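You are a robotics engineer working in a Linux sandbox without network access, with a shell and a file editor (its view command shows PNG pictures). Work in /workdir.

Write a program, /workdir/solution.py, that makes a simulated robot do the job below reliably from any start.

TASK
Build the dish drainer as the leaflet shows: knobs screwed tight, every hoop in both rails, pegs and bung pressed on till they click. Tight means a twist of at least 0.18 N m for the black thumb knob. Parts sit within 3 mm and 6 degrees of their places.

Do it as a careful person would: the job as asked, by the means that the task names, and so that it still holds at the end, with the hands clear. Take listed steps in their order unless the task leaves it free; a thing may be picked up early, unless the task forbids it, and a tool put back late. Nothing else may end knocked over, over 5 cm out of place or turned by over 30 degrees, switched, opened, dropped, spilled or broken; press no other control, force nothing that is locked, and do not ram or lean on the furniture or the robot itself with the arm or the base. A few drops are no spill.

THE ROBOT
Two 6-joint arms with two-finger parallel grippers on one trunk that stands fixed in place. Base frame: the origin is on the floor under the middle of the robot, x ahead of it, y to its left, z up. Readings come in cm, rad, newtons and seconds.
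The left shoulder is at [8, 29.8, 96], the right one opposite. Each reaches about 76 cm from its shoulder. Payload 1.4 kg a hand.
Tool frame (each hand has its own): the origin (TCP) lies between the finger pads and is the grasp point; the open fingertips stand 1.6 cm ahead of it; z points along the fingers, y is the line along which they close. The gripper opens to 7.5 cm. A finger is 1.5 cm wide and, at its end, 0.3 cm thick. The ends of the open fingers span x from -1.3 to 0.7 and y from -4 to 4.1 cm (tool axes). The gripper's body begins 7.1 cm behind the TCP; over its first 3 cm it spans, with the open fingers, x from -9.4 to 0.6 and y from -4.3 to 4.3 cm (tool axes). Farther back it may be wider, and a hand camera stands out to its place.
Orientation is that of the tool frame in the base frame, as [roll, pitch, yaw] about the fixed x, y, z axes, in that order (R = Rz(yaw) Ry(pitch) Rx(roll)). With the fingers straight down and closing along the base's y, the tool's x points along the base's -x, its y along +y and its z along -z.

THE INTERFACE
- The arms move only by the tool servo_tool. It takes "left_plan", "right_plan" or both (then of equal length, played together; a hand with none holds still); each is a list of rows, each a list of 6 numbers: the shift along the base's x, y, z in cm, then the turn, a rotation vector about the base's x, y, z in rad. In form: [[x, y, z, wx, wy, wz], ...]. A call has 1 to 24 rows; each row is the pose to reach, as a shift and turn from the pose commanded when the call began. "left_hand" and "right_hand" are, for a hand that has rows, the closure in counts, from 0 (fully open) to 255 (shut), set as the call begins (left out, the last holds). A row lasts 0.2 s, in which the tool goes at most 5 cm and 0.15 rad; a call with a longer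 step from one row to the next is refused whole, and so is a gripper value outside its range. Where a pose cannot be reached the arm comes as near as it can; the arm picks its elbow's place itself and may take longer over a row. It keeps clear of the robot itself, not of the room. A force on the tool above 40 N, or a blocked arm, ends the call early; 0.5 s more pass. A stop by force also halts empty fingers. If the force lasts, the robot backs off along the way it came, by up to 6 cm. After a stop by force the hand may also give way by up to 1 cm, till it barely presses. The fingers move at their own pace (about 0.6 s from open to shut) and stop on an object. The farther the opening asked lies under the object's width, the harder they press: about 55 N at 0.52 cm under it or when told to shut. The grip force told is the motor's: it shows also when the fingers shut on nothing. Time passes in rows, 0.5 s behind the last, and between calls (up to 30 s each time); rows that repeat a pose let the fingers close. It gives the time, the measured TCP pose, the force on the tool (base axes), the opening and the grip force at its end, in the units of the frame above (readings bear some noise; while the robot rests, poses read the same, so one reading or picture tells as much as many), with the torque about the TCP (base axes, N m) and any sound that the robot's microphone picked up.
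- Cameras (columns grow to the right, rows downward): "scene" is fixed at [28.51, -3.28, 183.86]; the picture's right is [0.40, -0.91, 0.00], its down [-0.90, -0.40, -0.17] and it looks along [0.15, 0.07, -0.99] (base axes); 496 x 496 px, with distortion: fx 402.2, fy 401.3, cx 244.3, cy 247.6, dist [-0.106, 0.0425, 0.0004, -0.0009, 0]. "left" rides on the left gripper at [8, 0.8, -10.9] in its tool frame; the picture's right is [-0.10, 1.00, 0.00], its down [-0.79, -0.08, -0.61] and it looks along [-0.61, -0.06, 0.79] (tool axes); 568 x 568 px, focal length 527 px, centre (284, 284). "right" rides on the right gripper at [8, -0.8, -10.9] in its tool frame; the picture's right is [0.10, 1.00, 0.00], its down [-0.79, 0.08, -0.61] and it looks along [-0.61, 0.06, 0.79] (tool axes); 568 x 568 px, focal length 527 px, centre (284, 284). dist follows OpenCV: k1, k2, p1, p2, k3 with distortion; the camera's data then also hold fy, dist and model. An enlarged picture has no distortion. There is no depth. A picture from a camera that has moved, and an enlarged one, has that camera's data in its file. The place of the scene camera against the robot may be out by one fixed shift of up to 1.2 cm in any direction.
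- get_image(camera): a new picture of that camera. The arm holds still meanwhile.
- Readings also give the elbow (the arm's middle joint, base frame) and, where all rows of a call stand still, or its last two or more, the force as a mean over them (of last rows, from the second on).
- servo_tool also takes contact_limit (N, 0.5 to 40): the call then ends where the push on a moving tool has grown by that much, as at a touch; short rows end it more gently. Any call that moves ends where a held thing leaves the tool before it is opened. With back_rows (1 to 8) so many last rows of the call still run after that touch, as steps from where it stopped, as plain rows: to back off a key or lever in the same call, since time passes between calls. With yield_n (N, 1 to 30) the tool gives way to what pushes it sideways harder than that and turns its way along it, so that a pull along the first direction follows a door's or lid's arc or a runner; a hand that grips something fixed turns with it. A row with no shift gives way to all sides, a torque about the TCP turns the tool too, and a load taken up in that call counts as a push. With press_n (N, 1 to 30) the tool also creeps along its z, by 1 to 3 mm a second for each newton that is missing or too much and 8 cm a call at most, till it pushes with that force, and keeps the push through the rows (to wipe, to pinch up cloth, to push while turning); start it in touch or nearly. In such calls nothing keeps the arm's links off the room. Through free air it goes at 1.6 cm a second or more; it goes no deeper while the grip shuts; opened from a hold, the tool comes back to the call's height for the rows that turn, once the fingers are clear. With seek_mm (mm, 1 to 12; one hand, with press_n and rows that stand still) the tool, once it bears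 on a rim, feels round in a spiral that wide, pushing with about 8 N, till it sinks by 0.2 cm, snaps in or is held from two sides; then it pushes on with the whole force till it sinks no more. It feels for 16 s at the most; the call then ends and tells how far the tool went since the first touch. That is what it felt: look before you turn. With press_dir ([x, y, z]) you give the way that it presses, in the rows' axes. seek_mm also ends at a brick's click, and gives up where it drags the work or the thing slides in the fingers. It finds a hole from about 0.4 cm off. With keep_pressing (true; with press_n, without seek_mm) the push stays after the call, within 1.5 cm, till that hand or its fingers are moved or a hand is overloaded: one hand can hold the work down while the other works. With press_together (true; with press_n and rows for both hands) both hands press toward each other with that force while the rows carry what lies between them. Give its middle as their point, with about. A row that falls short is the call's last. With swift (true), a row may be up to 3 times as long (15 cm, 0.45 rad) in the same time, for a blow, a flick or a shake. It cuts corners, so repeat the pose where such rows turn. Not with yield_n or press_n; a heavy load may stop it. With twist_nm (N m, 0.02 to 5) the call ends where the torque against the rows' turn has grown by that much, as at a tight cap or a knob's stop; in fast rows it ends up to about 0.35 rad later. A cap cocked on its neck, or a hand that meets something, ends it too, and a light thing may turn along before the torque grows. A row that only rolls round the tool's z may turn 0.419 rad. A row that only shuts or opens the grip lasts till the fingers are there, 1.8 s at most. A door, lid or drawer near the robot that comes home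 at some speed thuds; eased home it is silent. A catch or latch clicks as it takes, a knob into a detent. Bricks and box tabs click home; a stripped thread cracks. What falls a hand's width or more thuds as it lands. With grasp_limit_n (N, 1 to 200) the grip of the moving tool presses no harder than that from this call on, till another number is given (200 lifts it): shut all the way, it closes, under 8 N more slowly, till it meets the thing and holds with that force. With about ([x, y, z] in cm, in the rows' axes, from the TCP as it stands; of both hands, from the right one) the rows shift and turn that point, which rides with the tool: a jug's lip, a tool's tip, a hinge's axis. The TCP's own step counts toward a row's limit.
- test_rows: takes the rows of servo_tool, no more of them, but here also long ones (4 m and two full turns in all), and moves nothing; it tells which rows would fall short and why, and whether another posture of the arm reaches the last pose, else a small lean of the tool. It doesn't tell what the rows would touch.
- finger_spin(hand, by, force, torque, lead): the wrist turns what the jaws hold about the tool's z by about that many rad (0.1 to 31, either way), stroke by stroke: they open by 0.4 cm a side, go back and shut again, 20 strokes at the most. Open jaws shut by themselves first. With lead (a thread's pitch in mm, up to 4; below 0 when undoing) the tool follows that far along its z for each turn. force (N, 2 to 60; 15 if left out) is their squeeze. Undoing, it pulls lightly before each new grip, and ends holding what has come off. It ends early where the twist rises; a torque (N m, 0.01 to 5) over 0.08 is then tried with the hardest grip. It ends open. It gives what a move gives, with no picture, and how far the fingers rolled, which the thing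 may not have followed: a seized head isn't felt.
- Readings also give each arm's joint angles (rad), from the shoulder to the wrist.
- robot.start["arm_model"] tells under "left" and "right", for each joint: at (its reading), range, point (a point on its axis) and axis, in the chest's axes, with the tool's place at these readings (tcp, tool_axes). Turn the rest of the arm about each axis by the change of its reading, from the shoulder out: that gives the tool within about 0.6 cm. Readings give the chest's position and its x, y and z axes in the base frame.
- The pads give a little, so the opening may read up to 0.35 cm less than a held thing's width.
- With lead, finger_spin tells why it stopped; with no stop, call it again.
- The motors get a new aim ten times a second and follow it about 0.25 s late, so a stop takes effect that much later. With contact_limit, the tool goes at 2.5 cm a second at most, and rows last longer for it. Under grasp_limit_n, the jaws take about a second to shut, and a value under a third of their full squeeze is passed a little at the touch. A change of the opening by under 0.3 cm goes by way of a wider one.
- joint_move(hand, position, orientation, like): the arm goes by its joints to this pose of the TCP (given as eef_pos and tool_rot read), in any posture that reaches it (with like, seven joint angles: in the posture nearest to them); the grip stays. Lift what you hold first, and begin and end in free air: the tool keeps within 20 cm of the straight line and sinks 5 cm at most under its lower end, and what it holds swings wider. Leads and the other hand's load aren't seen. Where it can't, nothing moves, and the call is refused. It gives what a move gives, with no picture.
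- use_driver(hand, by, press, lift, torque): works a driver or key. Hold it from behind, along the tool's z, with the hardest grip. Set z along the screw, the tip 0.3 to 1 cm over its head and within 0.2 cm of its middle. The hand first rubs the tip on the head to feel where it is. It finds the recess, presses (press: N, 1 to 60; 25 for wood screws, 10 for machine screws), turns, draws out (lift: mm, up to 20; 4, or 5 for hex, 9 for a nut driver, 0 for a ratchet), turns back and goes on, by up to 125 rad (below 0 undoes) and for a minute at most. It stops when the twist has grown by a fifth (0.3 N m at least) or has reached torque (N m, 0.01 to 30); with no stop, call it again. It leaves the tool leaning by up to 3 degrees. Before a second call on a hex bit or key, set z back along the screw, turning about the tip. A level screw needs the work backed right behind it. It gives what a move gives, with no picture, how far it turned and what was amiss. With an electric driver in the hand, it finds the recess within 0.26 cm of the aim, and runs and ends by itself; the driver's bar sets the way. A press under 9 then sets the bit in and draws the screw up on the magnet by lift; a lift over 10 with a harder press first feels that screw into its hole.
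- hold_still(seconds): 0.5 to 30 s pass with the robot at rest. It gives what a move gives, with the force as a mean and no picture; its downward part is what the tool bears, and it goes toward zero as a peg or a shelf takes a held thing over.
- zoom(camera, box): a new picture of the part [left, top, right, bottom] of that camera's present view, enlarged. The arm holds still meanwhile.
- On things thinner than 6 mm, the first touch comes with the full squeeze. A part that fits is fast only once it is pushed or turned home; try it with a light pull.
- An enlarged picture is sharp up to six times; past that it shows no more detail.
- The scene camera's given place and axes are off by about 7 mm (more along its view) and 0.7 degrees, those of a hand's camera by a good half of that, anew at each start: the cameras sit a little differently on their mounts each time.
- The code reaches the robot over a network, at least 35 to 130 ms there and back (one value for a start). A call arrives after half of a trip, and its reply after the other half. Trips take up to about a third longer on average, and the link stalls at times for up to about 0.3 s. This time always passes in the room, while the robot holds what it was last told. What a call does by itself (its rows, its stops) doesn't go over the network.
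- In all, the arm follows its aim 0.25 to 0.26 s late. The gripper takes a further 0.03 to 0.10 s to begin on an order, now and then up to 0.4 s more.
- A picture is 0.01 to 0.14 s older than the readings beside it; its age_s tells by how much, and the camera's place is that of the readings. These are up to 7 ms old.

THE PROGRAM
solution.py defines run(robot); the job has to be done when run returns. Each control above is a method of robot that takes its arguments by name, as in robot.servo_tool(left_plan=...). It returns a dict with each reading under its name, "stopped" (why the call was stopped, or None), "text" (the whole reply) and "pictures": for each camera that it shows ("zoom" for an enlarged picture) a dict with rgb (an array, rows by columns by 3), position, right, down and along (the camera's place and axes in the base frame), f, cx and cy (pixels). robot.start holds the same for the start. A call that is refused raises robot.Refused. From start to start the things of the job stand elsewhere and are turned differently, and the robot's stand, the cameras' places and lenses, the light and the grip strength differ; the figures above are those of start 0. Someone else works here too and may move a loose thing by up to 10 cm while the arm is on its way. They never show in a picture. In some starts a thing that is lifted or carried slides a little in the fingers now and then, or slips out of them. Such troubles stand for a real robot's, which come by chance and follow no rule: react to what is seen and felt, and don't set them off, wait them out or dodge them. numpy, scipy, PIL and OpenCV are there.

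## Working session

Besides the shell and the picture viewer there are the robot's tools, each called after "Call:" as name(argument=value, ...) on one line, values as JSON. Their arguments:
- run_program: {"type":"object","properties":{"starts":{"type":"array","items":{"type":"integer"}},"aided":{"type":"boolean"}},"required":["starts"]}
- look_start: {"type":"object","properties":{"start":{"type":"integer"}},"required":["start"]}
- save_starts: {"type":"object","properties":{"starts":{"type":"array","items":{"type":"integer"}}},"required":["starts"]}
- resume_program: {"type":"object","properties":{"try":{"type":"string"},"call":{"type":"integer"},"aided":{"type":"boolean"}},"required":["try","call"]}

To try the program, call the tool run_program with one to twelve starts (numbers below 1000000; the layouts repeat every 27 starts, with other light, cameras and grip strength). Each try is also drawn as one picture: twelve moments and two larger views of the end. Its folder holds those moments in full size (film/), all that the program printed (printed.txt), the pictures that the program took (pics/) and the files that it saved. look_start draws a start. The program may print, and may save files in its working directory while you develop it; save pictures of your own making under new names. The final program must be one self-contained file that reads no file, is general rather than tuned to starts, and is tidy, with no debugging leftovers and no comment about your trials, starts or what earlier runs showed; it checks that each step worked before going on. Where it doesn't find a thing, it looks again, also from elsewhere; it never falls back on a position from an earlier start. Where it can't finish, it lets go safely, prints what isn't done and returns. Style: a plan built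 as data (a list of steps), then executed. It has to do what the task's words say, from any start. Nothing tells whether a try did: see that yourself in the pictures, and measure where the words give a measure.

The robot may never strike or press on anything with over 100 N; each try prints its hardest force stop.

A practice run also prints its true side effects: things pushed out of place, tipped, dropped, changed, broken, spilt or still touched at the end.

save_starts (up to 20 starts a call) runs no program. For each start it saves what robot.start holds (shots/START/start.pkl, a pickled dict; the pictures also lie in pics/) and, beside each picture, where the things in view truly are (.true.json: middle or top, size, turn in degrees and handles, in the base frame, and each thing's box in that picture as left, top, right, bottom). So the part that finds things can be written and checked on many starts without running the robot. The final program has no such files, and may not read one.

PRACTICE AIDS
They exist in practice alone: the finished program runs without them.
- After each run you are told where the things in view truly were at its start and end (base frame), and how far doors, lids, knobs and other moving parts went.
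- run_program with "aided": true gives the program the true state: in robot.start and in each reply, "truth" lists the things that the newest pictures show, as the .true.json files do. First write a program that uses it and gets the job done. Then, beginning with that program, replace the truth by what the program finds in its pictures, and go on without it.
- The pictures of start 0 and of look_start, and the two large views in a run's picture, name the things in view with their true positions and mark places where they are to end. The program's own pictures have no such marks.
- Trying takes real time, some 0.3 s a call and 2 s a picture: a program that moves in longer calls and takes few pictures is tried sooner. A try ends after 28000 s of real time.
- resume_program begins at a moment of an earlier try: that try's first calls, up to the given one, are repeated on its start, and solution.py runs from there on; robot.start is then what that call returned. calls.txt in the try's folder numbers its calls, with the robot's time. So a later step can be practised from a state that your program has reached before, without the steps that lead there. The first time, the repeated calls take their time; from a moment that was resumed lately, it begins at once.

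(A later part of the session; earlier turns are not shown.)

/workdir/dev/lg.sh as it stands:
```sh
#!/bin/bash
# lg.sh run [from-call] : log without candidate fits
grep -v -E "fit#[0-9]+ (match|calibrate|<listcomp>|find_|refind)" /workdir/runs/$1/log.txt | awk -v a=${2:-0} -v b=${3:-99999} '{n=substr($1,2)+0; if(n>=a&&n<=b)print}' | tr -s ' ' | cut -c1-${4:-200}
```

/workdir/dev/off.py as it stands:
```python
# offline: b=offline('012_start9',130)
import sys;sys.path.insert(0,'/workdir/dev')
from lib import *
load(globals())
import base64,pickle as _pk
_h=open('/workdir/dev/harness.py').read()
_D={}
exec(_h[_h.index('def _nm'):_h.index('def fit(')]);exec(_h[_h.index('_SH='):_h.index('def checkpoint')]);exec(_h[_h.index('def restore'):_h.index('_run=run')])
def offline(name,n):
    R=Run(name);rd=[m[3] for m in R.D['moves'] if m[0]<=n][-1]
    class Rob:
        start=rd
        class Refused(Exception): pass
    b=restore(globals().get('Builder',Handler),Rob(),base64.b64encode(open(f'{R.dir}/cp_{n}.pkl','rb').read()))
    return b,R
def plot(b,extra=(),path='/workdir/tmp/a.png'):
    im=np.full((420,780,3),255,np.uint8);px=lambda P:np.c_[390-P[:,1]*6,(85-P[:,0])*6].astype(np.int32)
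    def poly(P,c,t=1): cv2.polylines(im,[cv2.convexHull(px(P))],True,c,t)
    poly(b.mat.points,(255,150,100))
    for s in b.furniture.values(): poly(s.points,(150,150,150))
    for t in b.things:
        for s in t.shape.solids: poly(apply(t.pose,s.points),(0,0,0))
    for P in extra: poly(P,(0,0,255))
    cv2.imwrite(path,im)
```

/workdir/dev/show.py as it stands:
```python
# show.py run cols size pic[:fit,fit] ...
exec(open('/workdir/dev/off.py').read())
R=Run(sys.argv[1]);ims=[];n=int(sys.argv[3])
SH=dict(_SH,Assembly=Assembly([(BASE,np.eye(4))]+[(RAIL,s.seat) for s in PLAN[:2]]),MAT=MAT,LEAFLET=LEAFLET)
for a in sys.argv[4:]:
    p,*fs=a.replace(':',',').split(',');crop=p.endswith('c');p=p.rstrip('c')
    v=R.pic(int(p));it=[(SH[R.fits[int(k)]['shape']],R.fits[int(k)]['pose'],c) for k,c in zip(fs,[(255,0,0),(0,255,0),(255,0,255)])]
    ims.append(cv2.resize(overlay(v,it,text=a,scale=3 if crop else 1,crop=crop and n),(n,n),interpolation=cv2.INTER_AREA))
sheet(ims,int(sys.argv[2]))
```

```bash
cd /workdir; dev/lg.sh 022_start9 342 999 220 | grep -v -E "check_hold (bung|peg|divider|knob)|LET_GO|CHECKP|fit#[0-9]* height"
```

```text
[342 p3 924s] fit#20 check_hold hoop s=0.66 n=159 at [38.71 0.4 79.88] d=[-0.04 -0.32 0.02 -1.68 0.39 -0.11]
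[342 p3 924s] fit#21 check_hold hoop s=0.70 n=164 at [38.58 0.44 79.99] d=[-0.17 -0.28 0.13 -1.7 1.22 -0.28]
[342 p3 924s] fit#22 track_base Assembly s=0.67 n=372 at [38.87 2.76 74.41] d=[-0.15 0.27 0.12 -0.54 0.02 0.41]
[342 p3 924s] standoff [ 0.02 -0.45 4.77 0.03 -0.4 4.9 ] hold [ 0.08 3.44 10.07] basez 0.8233638083394084
[344 p4 926s] fit#23 check_hold hoop s=0.70 n=160 at [38.53 0.95 77.63] d=[-0.02 -0.02 0.01 -0.07 0.16 -0.08]
[344 p4 926s] fit#24 check_hold hoop s=0.71 n=163 at [38.4 1.02 77.73] d=[-0.15 0.05 0.11 0.12 0.85 -0.33]
[344 p4 926s] fit#25 track_base Assembly s=0.70 n=365 at [38.93 2.72 74.43] d=[ 0.06 -0.05 0.01 -0.5 0.1 -0.11]
[344 p4 926s] standoff [-0.26 0.17 2.5 -0.26 0.17 2.63] hold [ 0.1 3.42 10.06] basez 0.8476452782915231
[345 p4 928s] ready [-0.12 0.09 2.45 -0.12 0.09 2.54]
[346 p4 930s] enter [-0.06 0.15 1.69 -0.06 0.13 1.74] 2.0 [-1.4 0.7 2.2] [-0.02 0.11 0.03]
[349 p5 932s] fit#26 check_hold hoop s=0.70 n=161 at [38.9 0.75 77.63] d=[-0.03 0.03 0.01 0.13 0.17 -0.09]
[349 p5 932s] fit#27 check_hold hoop s=0.70 n=163 at [38.8 0.81 77.72] d=[-0.13 0.08 0.09 0.27 0.67 -0.28]
[349 p5 932s] fit#28 track_base Assembly s=0.68 n=357 at [38.88 2.75 74.45] d=[-0.05 0.02 0. -0.51 0.07 0.05]
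[349 p5 932s] standoff [ 0.17 -0.04 2.51 0.17 -0.01 2.57] hold [ 0.14 3.44 10.05] basez 0.8697250586941294
[350 p5 934s] ready [-0.06 0.13 2.16 -0.06 0.15 2.26]
[351 p5 936s] enter [-0.06 -0. 1.44 -0.06 0.02 1.5 ] 2.0 [ 3.9 -2.9 0.4] [0. 0.08 0.02]
[352 p5 937s] laid [-0.03 -0.02 0.45 -0.03 0. 0.46] [-1.1 0.8 3.2] [ 0.02 0.11 -0.01]
[353 p5 939s] press 3 [-0.08 -0.3 -0.29 -0.08 -0.25 -0.26] [ 4.9 -1.6 6.5] [ 0.16 0.03 -0.09]
[354 p6 939s] fit#29 check_hold hoop s=0.69 n=146 at [38.64 0.72 74.82] d=[ 0.01 0.23 0. 1.32 -0.05 0. ]
[354 p6 939s] fit#30 check_hold hoop s=0.74 n=148 at [38.5 0.87 74.86] d=[-0.13 0.38 0.04 2.09 0.65 -0.32]
[354 p6 939s] fit#31 track_base Assembly s=0.66 n=376 at [38.79 2.67 74.32] d=[-0.09 -0.09 -0.15 -0.44 0.26 -0.19]
[354 p6 939s] standoff [ 0.01 0.04 -0.14 0.01 0.05 -0.14] hold [0.14 3.65 9.96] basez 0.7401448650877995
[357 p7 944s] fit#32 track_base Assembly s=0.66 n=363 at [38.84 2.66 74.46] d=[ 0.04 -0.01 0.12 -0.51 0.03 0.08]
[357 p7 944s] HEIGHT 0.06268938237570865
[358 p7 945s] MOUNT 
[358 p7 945s] EXAMINE hoop@[39.82 36.25 74.75] T1
[361 p8 951s] PICK hoop@[39.76 36.06 74.49] T2 move(left c=3.9 g=0.00 z0=[ 0.41 -0.01 -0.91] to [38.92 3.66 74.9 ] x1=[-1. 0.08 -0. ])
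[372 p11 973s] fit#51 check_hold hoop s=0.65 n=163 at [38.79 4.01 79.51] d=[-0.09 -0.18 0.02 -0.93 0.22 -0.02]
[372 p11 973s] fit#52 check_hold hoop s=0.67 n=165 at [38.69 4.06 79.64] d=[-0.19 -0.13 0.15 -0.96 0.54 -0.13]
[372 p11 973s] fit#53 track_base Assembly s=0.69 n=375 at [38.86 2.78 74.37] d=[ 0.02 0.12 0.08 -0.59 0.14 0.1 ]
[372 p11 973s] standoff [-0.18 0.2 4.54 -0.18 0.13 4.54] hold [0.08 3.56 9.5 ] basez 0.7835376490791504
[374 p12 976s] fit#54 check_hold hoop s=0.68 n=163 at [39.07 4.25 77.33] d=[-0.02 0.02 0.01 0.1 0.06 -0.03]
[374 p12 976s] fit#55 check_hold hoop s=0.68 n=164 at [38.96 4.32 77.42] d=[-0.13 0.09 0.11 0.27 0.56 -0.24]
[374 p12 976s] fit#56 track_base Assembly s=0.66 n=386 at [38.89 2.78 74.33] d=[ 0.03 -0.01 -0.02 -0.57 0.27 0. ]
[374 p12 976s] standoff [0.05 0.48 2.4 0.05 0.42 2.38] hold [0.1 3.57 9.49] basez 0.7488859991808141
[375 p12 978s] ready [0.03 0.49 2.12 0.03 0.43 2.11]
[376 p12 979s] enter [-0. 0.14 1.13 -0. 0.11 1.17] 2.0 [-1. -0.7 2.5] [-0.01 0.08 0.03]
[377 p12 981s] laid [ 0.03 0.22 -0.17 0.03 0.21 -0.14] [-0.2 0.4 5.2] [ 0.14 0.09 -0.02]
[378 p12 982s] press 3 [ 0.04 0. -0.19 0.04 -0. -0.16] [ 1.3 -1.2 4.9] [ 0.1 0.15 -0.04]
[379 p13 982s] fit#57 check_hold hoop s=0.70 n=148 at [38.99 3.8 74.78] d=[-0.02 0.02 0.02 0.08 0.04 -0.03]
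[379 p13 982s] fit#58 check_hold hoop s=0.74 n=151 at [38.93 3.85 74.9 ] d=[-0.08 0.07 0.13 0.09 0.24 -0.16]
[379 p13 982s] fit#59 track_base Assembly s=0.61 n=383 at [38.9 2.77 74.31] d=[ 0.01 -0.02 -0.02 -0.41 0.2 -0.05]
[379 p13 982s] standoff [ 0.01 0.04 -0.16 0.01 0.03 -0.11] hold [0.12 3.58 9.46] basez 0.7230990222481921
[382 p14 987s] fit#60 track_base Assembly s=0.68 n=342 at [38.91 2.77 74.45] d=[ 0.01 -0. 0.15 -0.55 0.04 0. ]
[382 p14 987s] HEIGHT 0.14557079166058884
[383 p14 988s] MOUNT 
[383 p14 988s] EXAMINE cup@[ 41.6 -28. 74.28] T0
[386 p15 995s] PICK cup@[ 41.39 -27.95 74.34] T0 move(right c=2.7 g=0.25 z0=[ 0.12 0.03 -0.99] to [ 42.89 -12.21 74.9 ] x1=[-0.9 -0.42 -0.13])
[396 p18 1012s] fit#87 check_hold cup s=0.40 n=235 at [ 42.87 -12.01 78.97] d=[ 0.05 0.05 0.02 0.18 -0.28 -0. ]
[396 p18 1012s] fit#88 check_hold cup s=0.44 n=239 at [ 42.89 -11.98 79.02] d=[ 0.08 0.08 0.07 1.14 -1.54 0.04]
[396 p18 1012s] fit#89 track_base Assembly s=0.57 n=222 at [38.76 2.74 74.17] d=[-0.15 -0.03 -0.11 -0.16 0.04 -0.03]
[396 p18 1012s] standoff [0.21 0.13 4.14] hold [0.54 0.02 6.92] basez 0.5877362340017385
[398 p19 1014s] fit#90 check_hold cup s=0.43 n=238 at [ 42.52 -12.12 76.66] d=[ 0.01 0.02 -0.01 0.08 -0.09 -0. ]
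[398 p19 1014s] fit#91 check_hold cup s=0.47 n=239 at [ 42.53 -12.1 76.72] d=[ 0.02 0.04 0.05 0.93 -1.22 0.03]
[398 p19 1014s] fit#92 track_base Assembly s=0.62 n=192 at [38.77 2.78 74.16] d=[ 0.01 0.04 -0.05 -0.22 0.11 -0.03]
[398 p19 1014s] standoff [-0.17 0.15 1.83] hold [0.52 0.03 6.93] basez 0.5775845667132415
[399 p19 1016s] ready [-0.09 0.13 1.55]
[400 p19 1017s] enter [0.08 0.11 0.56] 1.2000000000000002 [-0.7 0.4 1.8] [0.01 0.03 0.05]
[401 p19 1018s] laid [0.09 0.07 0.03] [-0.3 0. 1.8] [0.04 0.05 0.05]
[402 p19 1020s] press 3 [ 0.06 0.04 -0.12] [-0.9 -0.2 6.2] [-0.08 -0.09 0.04]
[403 p20 1020s] fit#93 check_hold cup s=0.40 n=207 at [ 42.76 -12.14 74.72] d=[-0.01 -0.01 0.01 -0.01 0.06 -0. ]
[403 p20 1020s] fit#94 check_hold cup s=0.43 n=214 at [ 42.76 -12.14 74.8 ] d=[-0.01 -0. 0.09 0.72 -1.33 0.01]
[403 p20 1020s] fit#95 track_base Assembly s=0.60 n=203 at [38.75 2.82 74.12] d=[-0.02 0.04 -0.09 -0.13 0.15 -0.02]
[403 p20 1020s] standoff [ 0.04 -0.01 -0.05] hold [0.54 0.03 6.92] basez 0.5413821151929454
[406 p21 1024s] fit#96 track_base Assembly s=0.58 n=163 at [38.79 2.92 74.22] d=[ 0.04 0.1 0.07 -0.21 -0.04 0. ]
[406 p21 1024s] HEIGHT 0.038812898014654706
[407 p21 1025s] MOUNT 
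[407 p21 1025s] EXAMINE divider@[ 55.86 -34.62 74.23] T1
[410 p22 1030s] SET_ASIDE divider@[ 55.66 -33.87 74.22] T0 [38.54 -0.07 74.28]
[410 p22 1030s] PICK divider@[ 55.66 -33.87 74.22] T0 move(right c=5.0 g=1.00 z0=[ 0.32 -0.38 -0.87] to [52.86 -0.24 74.28] x1=[-0.61 -0.61 -0.5 ])
[418 p24 1047s] PUT_DOWN right [52.86 -0.24 74.28]
[424 p25 1061s] EXAMINE divider@[52.76 -0.44 74.12] T0
[427 p26 1066s] SET_ASIDE divider@[52.72 -0.16 74.08] T0 [38.54 -0.07 74.28]
[427 p26 1066s] PICK divider@[52.72 -0.16 74.08] T0 move(left c=4.3 g=1.75 z0=[ 0.56 -0.56 -0.61] to [52.86 -0.24 74.28] x1=[-0.43 0.43 -0.79])
[436 p28 1087s] PUT_DOWN left [52.86 -0.24 74.28]
[442 p29 1099s] EXAMINE divider@[53.14 -0.16 73.99] T1
[445 p30 1107s] SET_ASIDE divider@[53.35 -0.11 74.14] T0 [38.54 -0.07 74.28]
[445 p30 1107s] PICK divider@[53.35 -0.11 74.14] T0 move(left c=4.4 g=1.75 z0=[ 0.56 -0.56 -0.61] to [52.86 -0.24 74.28] x1=[-0.43 0.43 -0.79])
[454 p32 1130s] PUT_DOWN left [52.86 -0.24 74.28]
[460 p33 1142s] EXAMINE divider@[52.97 -0.15 74.02] T1
[463 p34 1150s] SET_ASIDE divider@[53.05 0.1 74.11] T0 [38.54 -0.07 74.28]
[463 p34 1150s] PICK divider@[53.05 0.1 74.11] T0 move(left c=4.3 g=1.75 z0=[ 0.56 -0.56 -0.61] to [52.86 -0.24 74.28] x1=[-0.43 0.43 -0.79])
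[472 p36 1173s] PUT_DOWN left [52.86 -0.24 74.28]
[478 p37 1185s] EXAMINE divider@[53.11 -0.14 74.01] T1
[481 p38 1193s] SET_ASIDE divider@[53.09 0.05 74.15] T0 [38.54 -0.07 74.28]
[481 p38 1193s] PICK divider@[53.09 0.05 74.15] T0 move(left c=4.4 g=1.75 z0=[ 0.56 -0.56 -0.61] to [52.86 -0.24 74.28] x1=[-0.43 0.43 -0.79])
[490 p40 1215s] PUT_DOWN left [52.86 -0.24 74.28]
[496 p41 1227s] TROUBLE in mount the divider cannot be gripped as it has to be
[496 p41 1227s] RECOVER
[499 p41 1231s] MOUNT 
[499 p41 1231s] EXAMINE divider@[53.17 -0.24 74.06] T1
[502 p42 1239s] SET_ASIDE divider@[53.17 -0.1 74.11] T0 [38.54 -0.07 74.28]
[502 p42 1239s] PICK divider@[53.17 -0.1 74.11] T0 move(left c=4.3 g=1.75 z0=[ 0.57 -0.55 -0.61] to [52.86 -0.24 74.28] x1=[-0.43 0.43 -0.79])
[511 p44 1262s] PUT_DOWN left [52.86 -0.24 74.28]
[517 p45 1273s] EXAMINE divider@[53.11 -0.22 74.02] T1
[520 p46 1281s] SET_ASIDE divider@[53.05 0.1 74.1 ] T0 [38.54 -0.07 74.28]
[520 p46 1281s] PICK divider@[53.05 0.1 74.1 ] T0 move(left c=4.3 g=1.75 z0=[ 0.56 -0.56 -0.61] to [52.86 -0.24 74.28] x1=[-0.43 0.43 -0.79])
[529 p48 1304s] PUT_DOWN left [52.86 -0.24 74.28]
[535 p49 1315s] EXAMINE divider@[53.11 -0.06 74. ] T1
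[538 p50 1323s] SET_ASIDE divider@[53.16 0.13 74.11] T0 [38.54 -0.07 74.28]
[538 p50 1323s] PICK divider@[53.16 0.13 74.11] T0 move(left c=4.3 g=1.75 z0=[ 0.57 -0.55 -0.61] to [52.86 -0.24 74.28] x1=[-0.43 0.43 -0.79])
[547 p52 1345s] PUT_DOWN left [52.86 -0.24 74.28]
[553 p53 1357s] EXAMINE divider@[53.26 -0.14 74.02] T1
[556 p54 1365s] SET_ASIDE divider@[53.46 -0.12 74.13] T0 [38.54 -0.07 74.28]
[556 p54 1365s] PICK divider@[53.46 -0.12 74.13] T0 move(left c=4.4 g=1.75 z0=[ 0.56 -0.56 -0.61] to [52.86 -0.24 74.28] x1=[-0.43 0.43 -0.79])
[565 p56 1388s] PUT_DOWN left [52.86 -0.24 74.28]
[571 p57 1400s] EXAMINE divider@[52.98 -0.03 73.99] T0
[574 p58 1408s] SET_ASIDE divider@[52.85 0.28 74.12] T0 [38.54 -0.07 74.28]
[574 p58 1408s] PICK divider@[52.85 0.28 74.12] T0 move(left c=4.3 g=1.75 z0=[ 0.56 -0.56 -0.61] to [52.86 -0.24 74.28] x1=[-0.43 0.43 -0.79])
[583 p60 1432s] PUT_DOWN left [52.86 -0.24 74.28]
[589 p61 1444s] TROUBLE in mount the divider cannot be gripped as it has to be
[589 p61 1444s] RECOVER
[592 p61 1448s] MOUNT 
[592 p61 1448s] EXAMINE divider@[53.07 -0.03 74. ] T1
[595 p62 1456s] SET_ASIDE divider@[53.11 0.15 74.11] T0 [38.54 -0.07 74.28]
[595 p62 1456s] PICK divider@[53.11 0.15 74.11] T0 move(left c=4.3 g=1.75 z0=[ 0.56 -0.56 -0.61] to [52.86 -0.24 74.28] x1=[-0.43 0.43 -0.79])
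[604 p64 1479s] PUT_DOWN left [52.86 -0.24 74.28]
[610 p65 1491s] EXAMINE divider@[53.05 -0.09 73.97] T1
[613 p66 1499s] SET_ASIDE divider@[53.18 0.07 74.12] T0 [38.54 -0.07 74.28]
[613 p66 1499s] PICK divider@[53.18 0.07 74.12] T0 move(left c=4.3 g=1.75 z0=[ 0.56 -0.56 -0.61] to [52.86 -0.24 74.28] x1=[-0.43 0.43 -0.79])
[622 p68 1522s] PUT_DOWN left [52.86 -0.24 74.28]
[628 p69 1534s] EXAMINE divider@[53.22 -0.18 74.09] T1
[631 p70 1542s] SET_ASIDE divider@[53.15 0.25 74.06] T0 [38.54 -0.07 74.28]
[631 p70 1542s] PICK divider@[53.15 0.25 74.06] T0 move(left c=4.2 g=1.75 z0=[ 0.56 -0.56 -0.61] to [52.86 -0.24 74.28] x1=[-0.43 0.43 -0.79])
[640 p72 1565s] PUT_DOWN left [52.86 -0.24 74.28]
[646 p73 1577s] EXAMINE divider@[53.06 -0.18 74.01] T1
[649 p74 1585s] SET_ASIDE divider@[53.08 0.16 74.1 ] T0 [38.54 -0.07 74.28]
[649 p74 1585s] PICK divider@[53.08 0.16 74.1 ] T0 move(left c=4.3 g=1.75 z0=[ 0.56 -0.56 -0.61] to [52.86 -0.24 74.28] x1=[-0.43 0.43 -0.79])
[658 p76 1608s] PUT_DOWN left [52.86 -0.24 74.28]
[664 p77 1620s] EXAMINE divider@[53.03 -0.04 73.98] T0
[667 p78 1628s] SET_ASIDE divider@[53.01 0.21 74.1 ] T0 [38.54 -0.07 74.28]
[667 p78 1628s] PICK divider@[53.01 0.21 74.1 ] T0 move(left c=4.3 g=1.75 z0=[ 0.56 -0.56 -0.61] to [52.86 -0.24 74.28] x1=[-0.43 0.43 -0.79])
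[676 p80 1651s] PUT_DOWN left [52.86 -0.24 74.28]
[682 p81 1663s] TROUBLE in mount the divider cannot be gripped as it has to be
[682 p81 1663s] RECOVER
[685 p81 1667s] MOUNT 
[685 p81 1667s] EXAMINE divider@[53.24 -0.22 74.01] T1
[688 p82 1675s] SET_ASIDE divider@[53.34 -0.23 74.14] T0 [38.54 -0.07 74.28]
[688 p82 1675s] PICK divider@[53.34 -0.23 74.14] T0 move(left c=4.4 g=1.75 z0=[ 0.55 -0.57 -0.61] to [52.86 -0.24 74.28] x1=[-0.43 0.43 -0.79])
[697 p84 1699s] PUT_DOWN left [52.86 -0.24 74.28]
[703 p85 1711s] EXAMINE divider@[53.02 0.04 74.01] T0
[706 p86 1716s] SET_ASIDE divider@[53.03 -0.12 74.21] T0 [38.54 -0.07 74.28]
[706 p86 1716s] PICK divider@[53.03 -0.12 74.21] T0 move(left c=4.5 g=1.75 z0=[ 0.55 -0.57 -0.61] to [52.86 -0.24 74.28] x1=[-0.43 0.43 -0.79])
[714 p88 1734s] PUT_DOWN left [52.86 -0.24 74.28]
[720 p89 1746s] EXAMINE divider@[53.04 -0.06 74.03] T0
[723 p90 1754s] SET_ASIDE divider@[53.22 0.09 74.12] T0 [38.54 -0.07 74.28]
[723 p90 1754s] PICK divider@[53.22 0.09 74.12] T0 move(left c=4.3 g=1.75 z0=[ 0.58 -0.54 -0.61] to [52.86 -0.24 74.28] x1=[-0.43 0.43 -0.79])
[732 p92 1777s] PUT_DOWN left [52.86 -0.24 74.28]
[738 p93 1790s] EXAMINE divider@[53.1 -0.09 73.97] T1
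[741 p94 1798s] SET_ASIDE divider@[53.14 0.07 74.15] T0 [38.54 -0.07 74.28]
[741 p94 1798s] PICK divider@[53.14 0.07 74.15] T0 move(left c=4.4 g=1.75 z0=[ 0.56 -0.56 -0.61] to [52.86 -0.24 74.28] x1=[-0.43 0.43 -0.79])
[750 p96 1820s] PUT_DOWN left [52.86 -0.24 74.28]
[756 p97 1832s] EXAMINE divider@[52.94 0.03 73.98] T0
[759 p98 1837s] SET_ASIDE divider@[53.1 -0. 74.13] T0 [38.54 -0.07 74.28]
[759 p98 1837s] PICK divider@[53.1 -0. 74.13] T0 move(left c=4.3 g=1.75 z0=[ 0.55 -0.57 -0.61] to [52.86 -0.24 74.28] x1=[-0.43 0.43 -0.79])
[767 p100 1854s] PUT_DOWN left [52.86 -0.24 74.28]
[773 p101 1866s] TROUBLE in mount the divider cannot be gripped as it has to be
[773 p101 1866s] RECOVER
[776 p101 1870s] MOUNT 
[776 p101 1870s] EXAMINE divider@[53.07 -0.03 74.02] T0
[779 p102 1879s] SET_ASIDE divider@[53.1 0.19 74.12] T0 [38.54 -0.07 74.28]
[779 p102 1879s] PICK divider@[53.1 0.19 74.12] T0 move(left c=4.3 g=1.75 z0=[ 0.56 -0.56 -0.61] to [52.86 -0.24 74.28] x1=[-0.43 0.43 -0.79])
[788 p104 1902s] PUT_DOWN left [52.86 -0.24 74.28]
[794 p105 1914s] EXAMINE divider@[53.09 -0.08 74.02] T1
[797 p106 1922s] SET_ASIDE divider@[53.12 0.13 74.12] T0 [38.54 -0.07 74.28]
[797 p106 1922s] PICK divider@[53.12 0.13 74.12] T0 move(left c=4.3 g=1.75 z0=[ 0.56 -0.56 -0.61] to [52.86 -0.24 74.28] x1=[-0.43 0.43 -0.79])
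[806 p108 1945s] PUT_DOWN left [52.86 -0.24 74.28]
[812 p109 1957s] EXAMINE divider@[53.07 -0.09 74. ] T0
[815 p110 1965s] SET_ASIDE divider@[53.08 0.26 74.11] T0 [38.54 -0.07 74.28]
[815 p110 1965s] PICK divider@[53.08 0.26 74.11] T0 move(left c=4.3 g=1.75 z0=[ 0.55 -0.57 -0.61] to [52.86 -0.24 74.28] x1=[-0.43 0.43 -0.79])
[824 p112 1988s] PUT_DOWN left [52.86 -0.24 74.28]
[830 p113 2000s] EXAMINE divider@[53.01 0.05 73.96] T0
[833 p114 2005s] SET_ASIDE divider@[53.2 0.09 74.21] T0 [38.54 -0.07 74.28]
[833 p114 2005s] PICK divider@[53.2 0.09 74.21] T0 move(left c=4.5 g=1.75 z0=[ 0.56 -0.56 -0.61] to [52.86 -0.24 74.28] x1=[-0.43 0.43 -0.79])
[841 p116 2022s] PUT_DOWN left [52.86 -0.24 74.28]
[847 p117 2034s] EXAMINE divider@[53.1 -0.04 73.99] T1
[850 p118 2042s] SET_ASIDE divider@[53.07 0.28 74.11] T0 [38.54 -0.07 74.28]
[850 p118 2042s] PICK divider@[53.07 0.28 74.11] T0 move(left c=4.3 g=1.75 z0=[ 0.55 -0.57 -0.61] to [52.86 -0.24 74.28] x1=[-0.43 0.43 -0.79])
[859 p120 2064s] PUT_DOWN left [52.86 -0.24 74.28]
[865 p121 2076s] TROUBLE in mount the divider cannot be gripped as it has to be
```

```bash
cd /workdir
python dev/show.py 022_start9 3 520 5:26 13:57 2 19:90,92 20:93 21; cat dev/measure.py
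```

```text
# fits shape parameters together with one pose per picture
from scipy.sparse import lil_matrix
def sdist(view,pts,u):
    pts=pts[view.depth(pts)>1.5];px=view.project(pts);h=px[cv2.convexHull(px.astype(np.float32),returnPoints=False).ravel()]
    n=unit((np.roll(h,-1,0)-h)[:,::-1]*[1,-1]);return (u@n.T-(h*n).sum(1)).max(1)
def measure(make,par,obs,spans=(8,5,3,3),fixed=(),ps=.3,psig=(.5,.5,.5,.02,.02,.02)):
    names=[k for k in par if k not in fixed];p0=np.array([par[k] for k in names],float);n=len(names);x=np.r_[p0,np.zeros(6*len(obs))];cache={}
    def shp(x):
        k=x[:n].tobytes()
        if k not in cache: cache[k]=make(**{**par,**dict(zip(names,x[:n]))})
        return cache[k]
    for span in spans:
        S=shp(x);E=[]
        for i,(view,T0) in enumerate(obs):
            T=changed(T0,x[n+6*i:n+6*i+6])
            for j,e in enumerate(S.edges):
                P,N,c=Shape(S.solids,[e]).visible_edges(T,view,[])
                if len(P)<3: continue
                u=view.project(P);o,w=view.edges_near(e.cue,u,N,span,1);ok=w[:,0]>.35
                if ok.sum(): E.append((i,j,(u+N*o)[ok]))
        def f(x):
            S=shp(x);Ts=[changed(T,x[n+6*i:n+6*i+6]) for i,(v,T) in enumerate(obs)]
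            return np.concatenate([sdist(obs[i][0],apply(Ts[i],S.edges[j].points),u) for i,j,u in E]+[(x[:n]-p0)/ps,x[n:]/np.tile(psig,len(obs))])
        m=sum(len(e[2]) for e in E);A=lil_matrix((m+len(x),len(x)));A[:m,:n]=1;k=0
        for i,j,u in E: A[k:k+len(u),n+6*i:n+6*i+6]=1;k+=len(u)
        for i in range(len(x)): A[m+i,i]=1
        from scipy.optimize._numdiff import approx_derivative
        for it in range(3):
            r=f(x);J=approx_derivative(f,x,method='2-point',abs_step=1e-4,f0=r,sparsity=A).toarray();w=1/(1+(r/(span/6))**2);w[m:]=1
            H=J.T@(J*w[:,None]);x=x-np.linalg.solve(H,J.T@(w*r))
        cache.clear()
    print('median',np.median(abs(r[:m])),m);sd=np.sqrt(np.diag(np.linalg.inv(H)))
    print(', '.join(f'{k}={v:.3f}'+('?' if s>.05 else '') for k,v,s in zip(names,x,sd)))
    return shp(x),[changed(T,x[n+6*i:n+6*i+6]) for i,(v,T) in enumerate(obs)]
```

View /workdir/tmp/a.png

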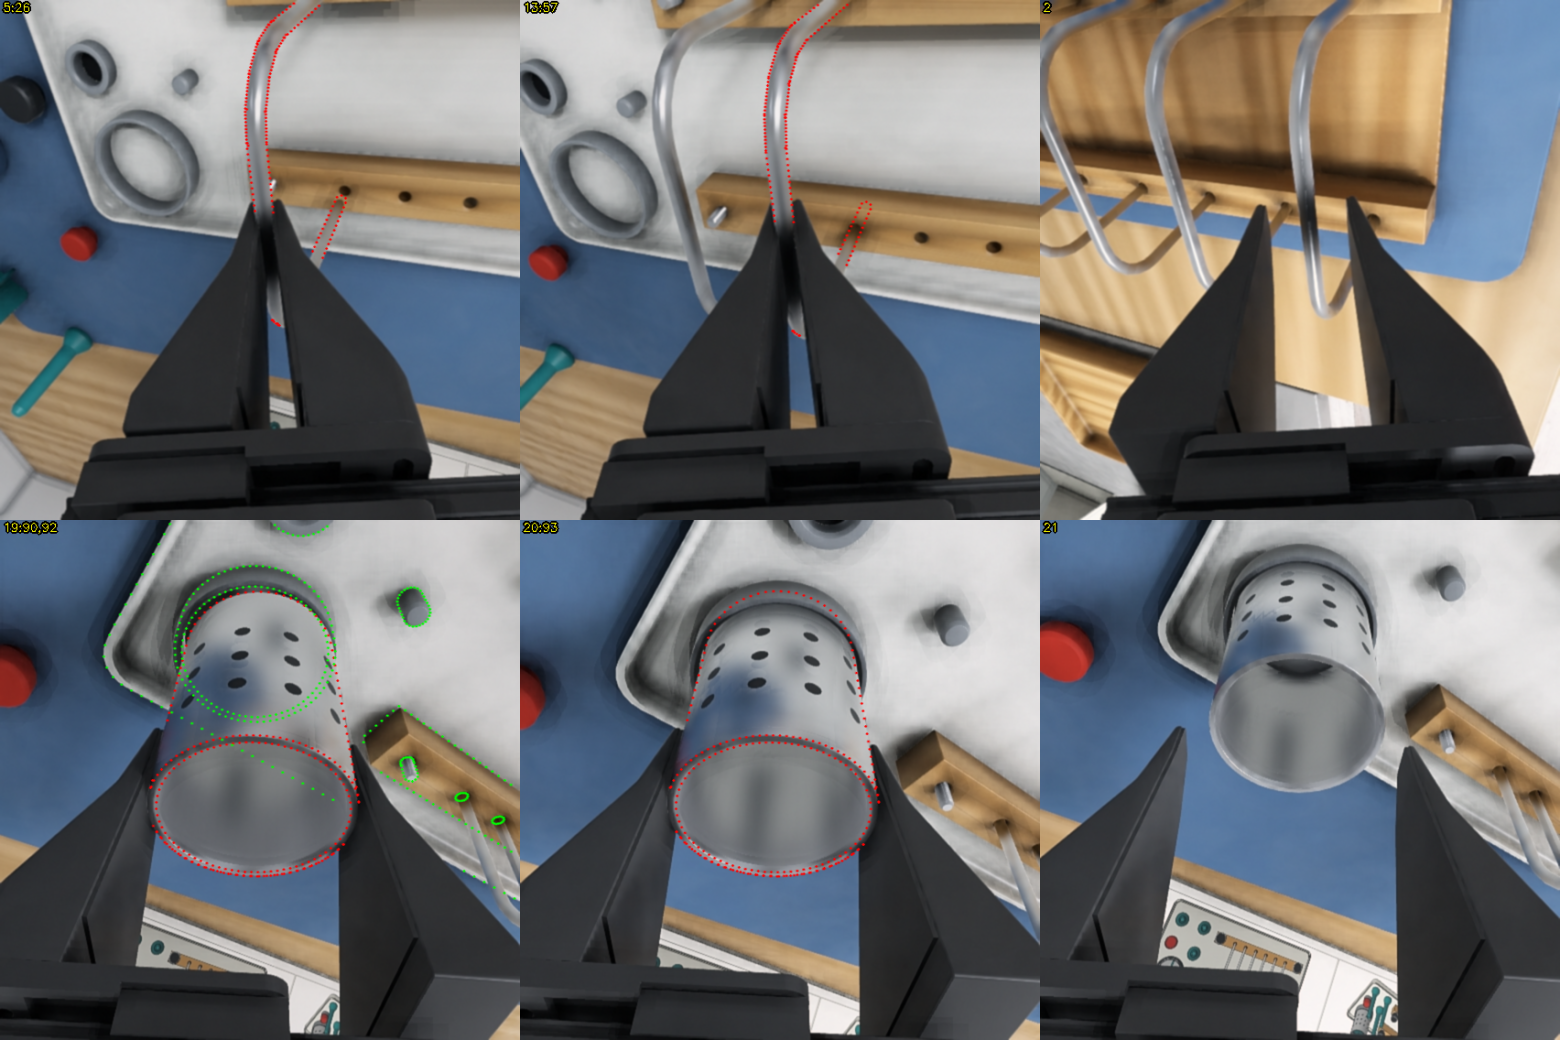

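```bash
cd /workdir && ls && wc -l src/*.py && ls exp runs
```

```text
build.py
dev
exp
pics
runs
shots
solution.py
src
start0
tmp
  146 src/a_geometry.py
  281 src/b_vision.py
  194 src/c_parts.py
  238 src/d_arm.py
  390 src/e_bench.py
  304 src/f_handling.py
  192 src/g_building.py
 1745 total
exp:
core.py
e2.py
e3.py
e4.py
x1.py
x2.py
x3.py
x4.py
x5.py
x6.py
x7.py
x8.py

runs:
001_start0
004_start0
005_start36
005_start9
006_start9
007_start1
007_start9
008_start0
008_start13
008_start6
009_start0
009_start6
010_start10
010_start11
010_start16
010_start2
010_start3
010_start7
010_start8
011_start10
011_start16
011_start2
012_start9
013_start9
014_start9
015_start9
016_start9
017_start9
018_start9
019_start9
020_start9
021_start9
022_start9
```

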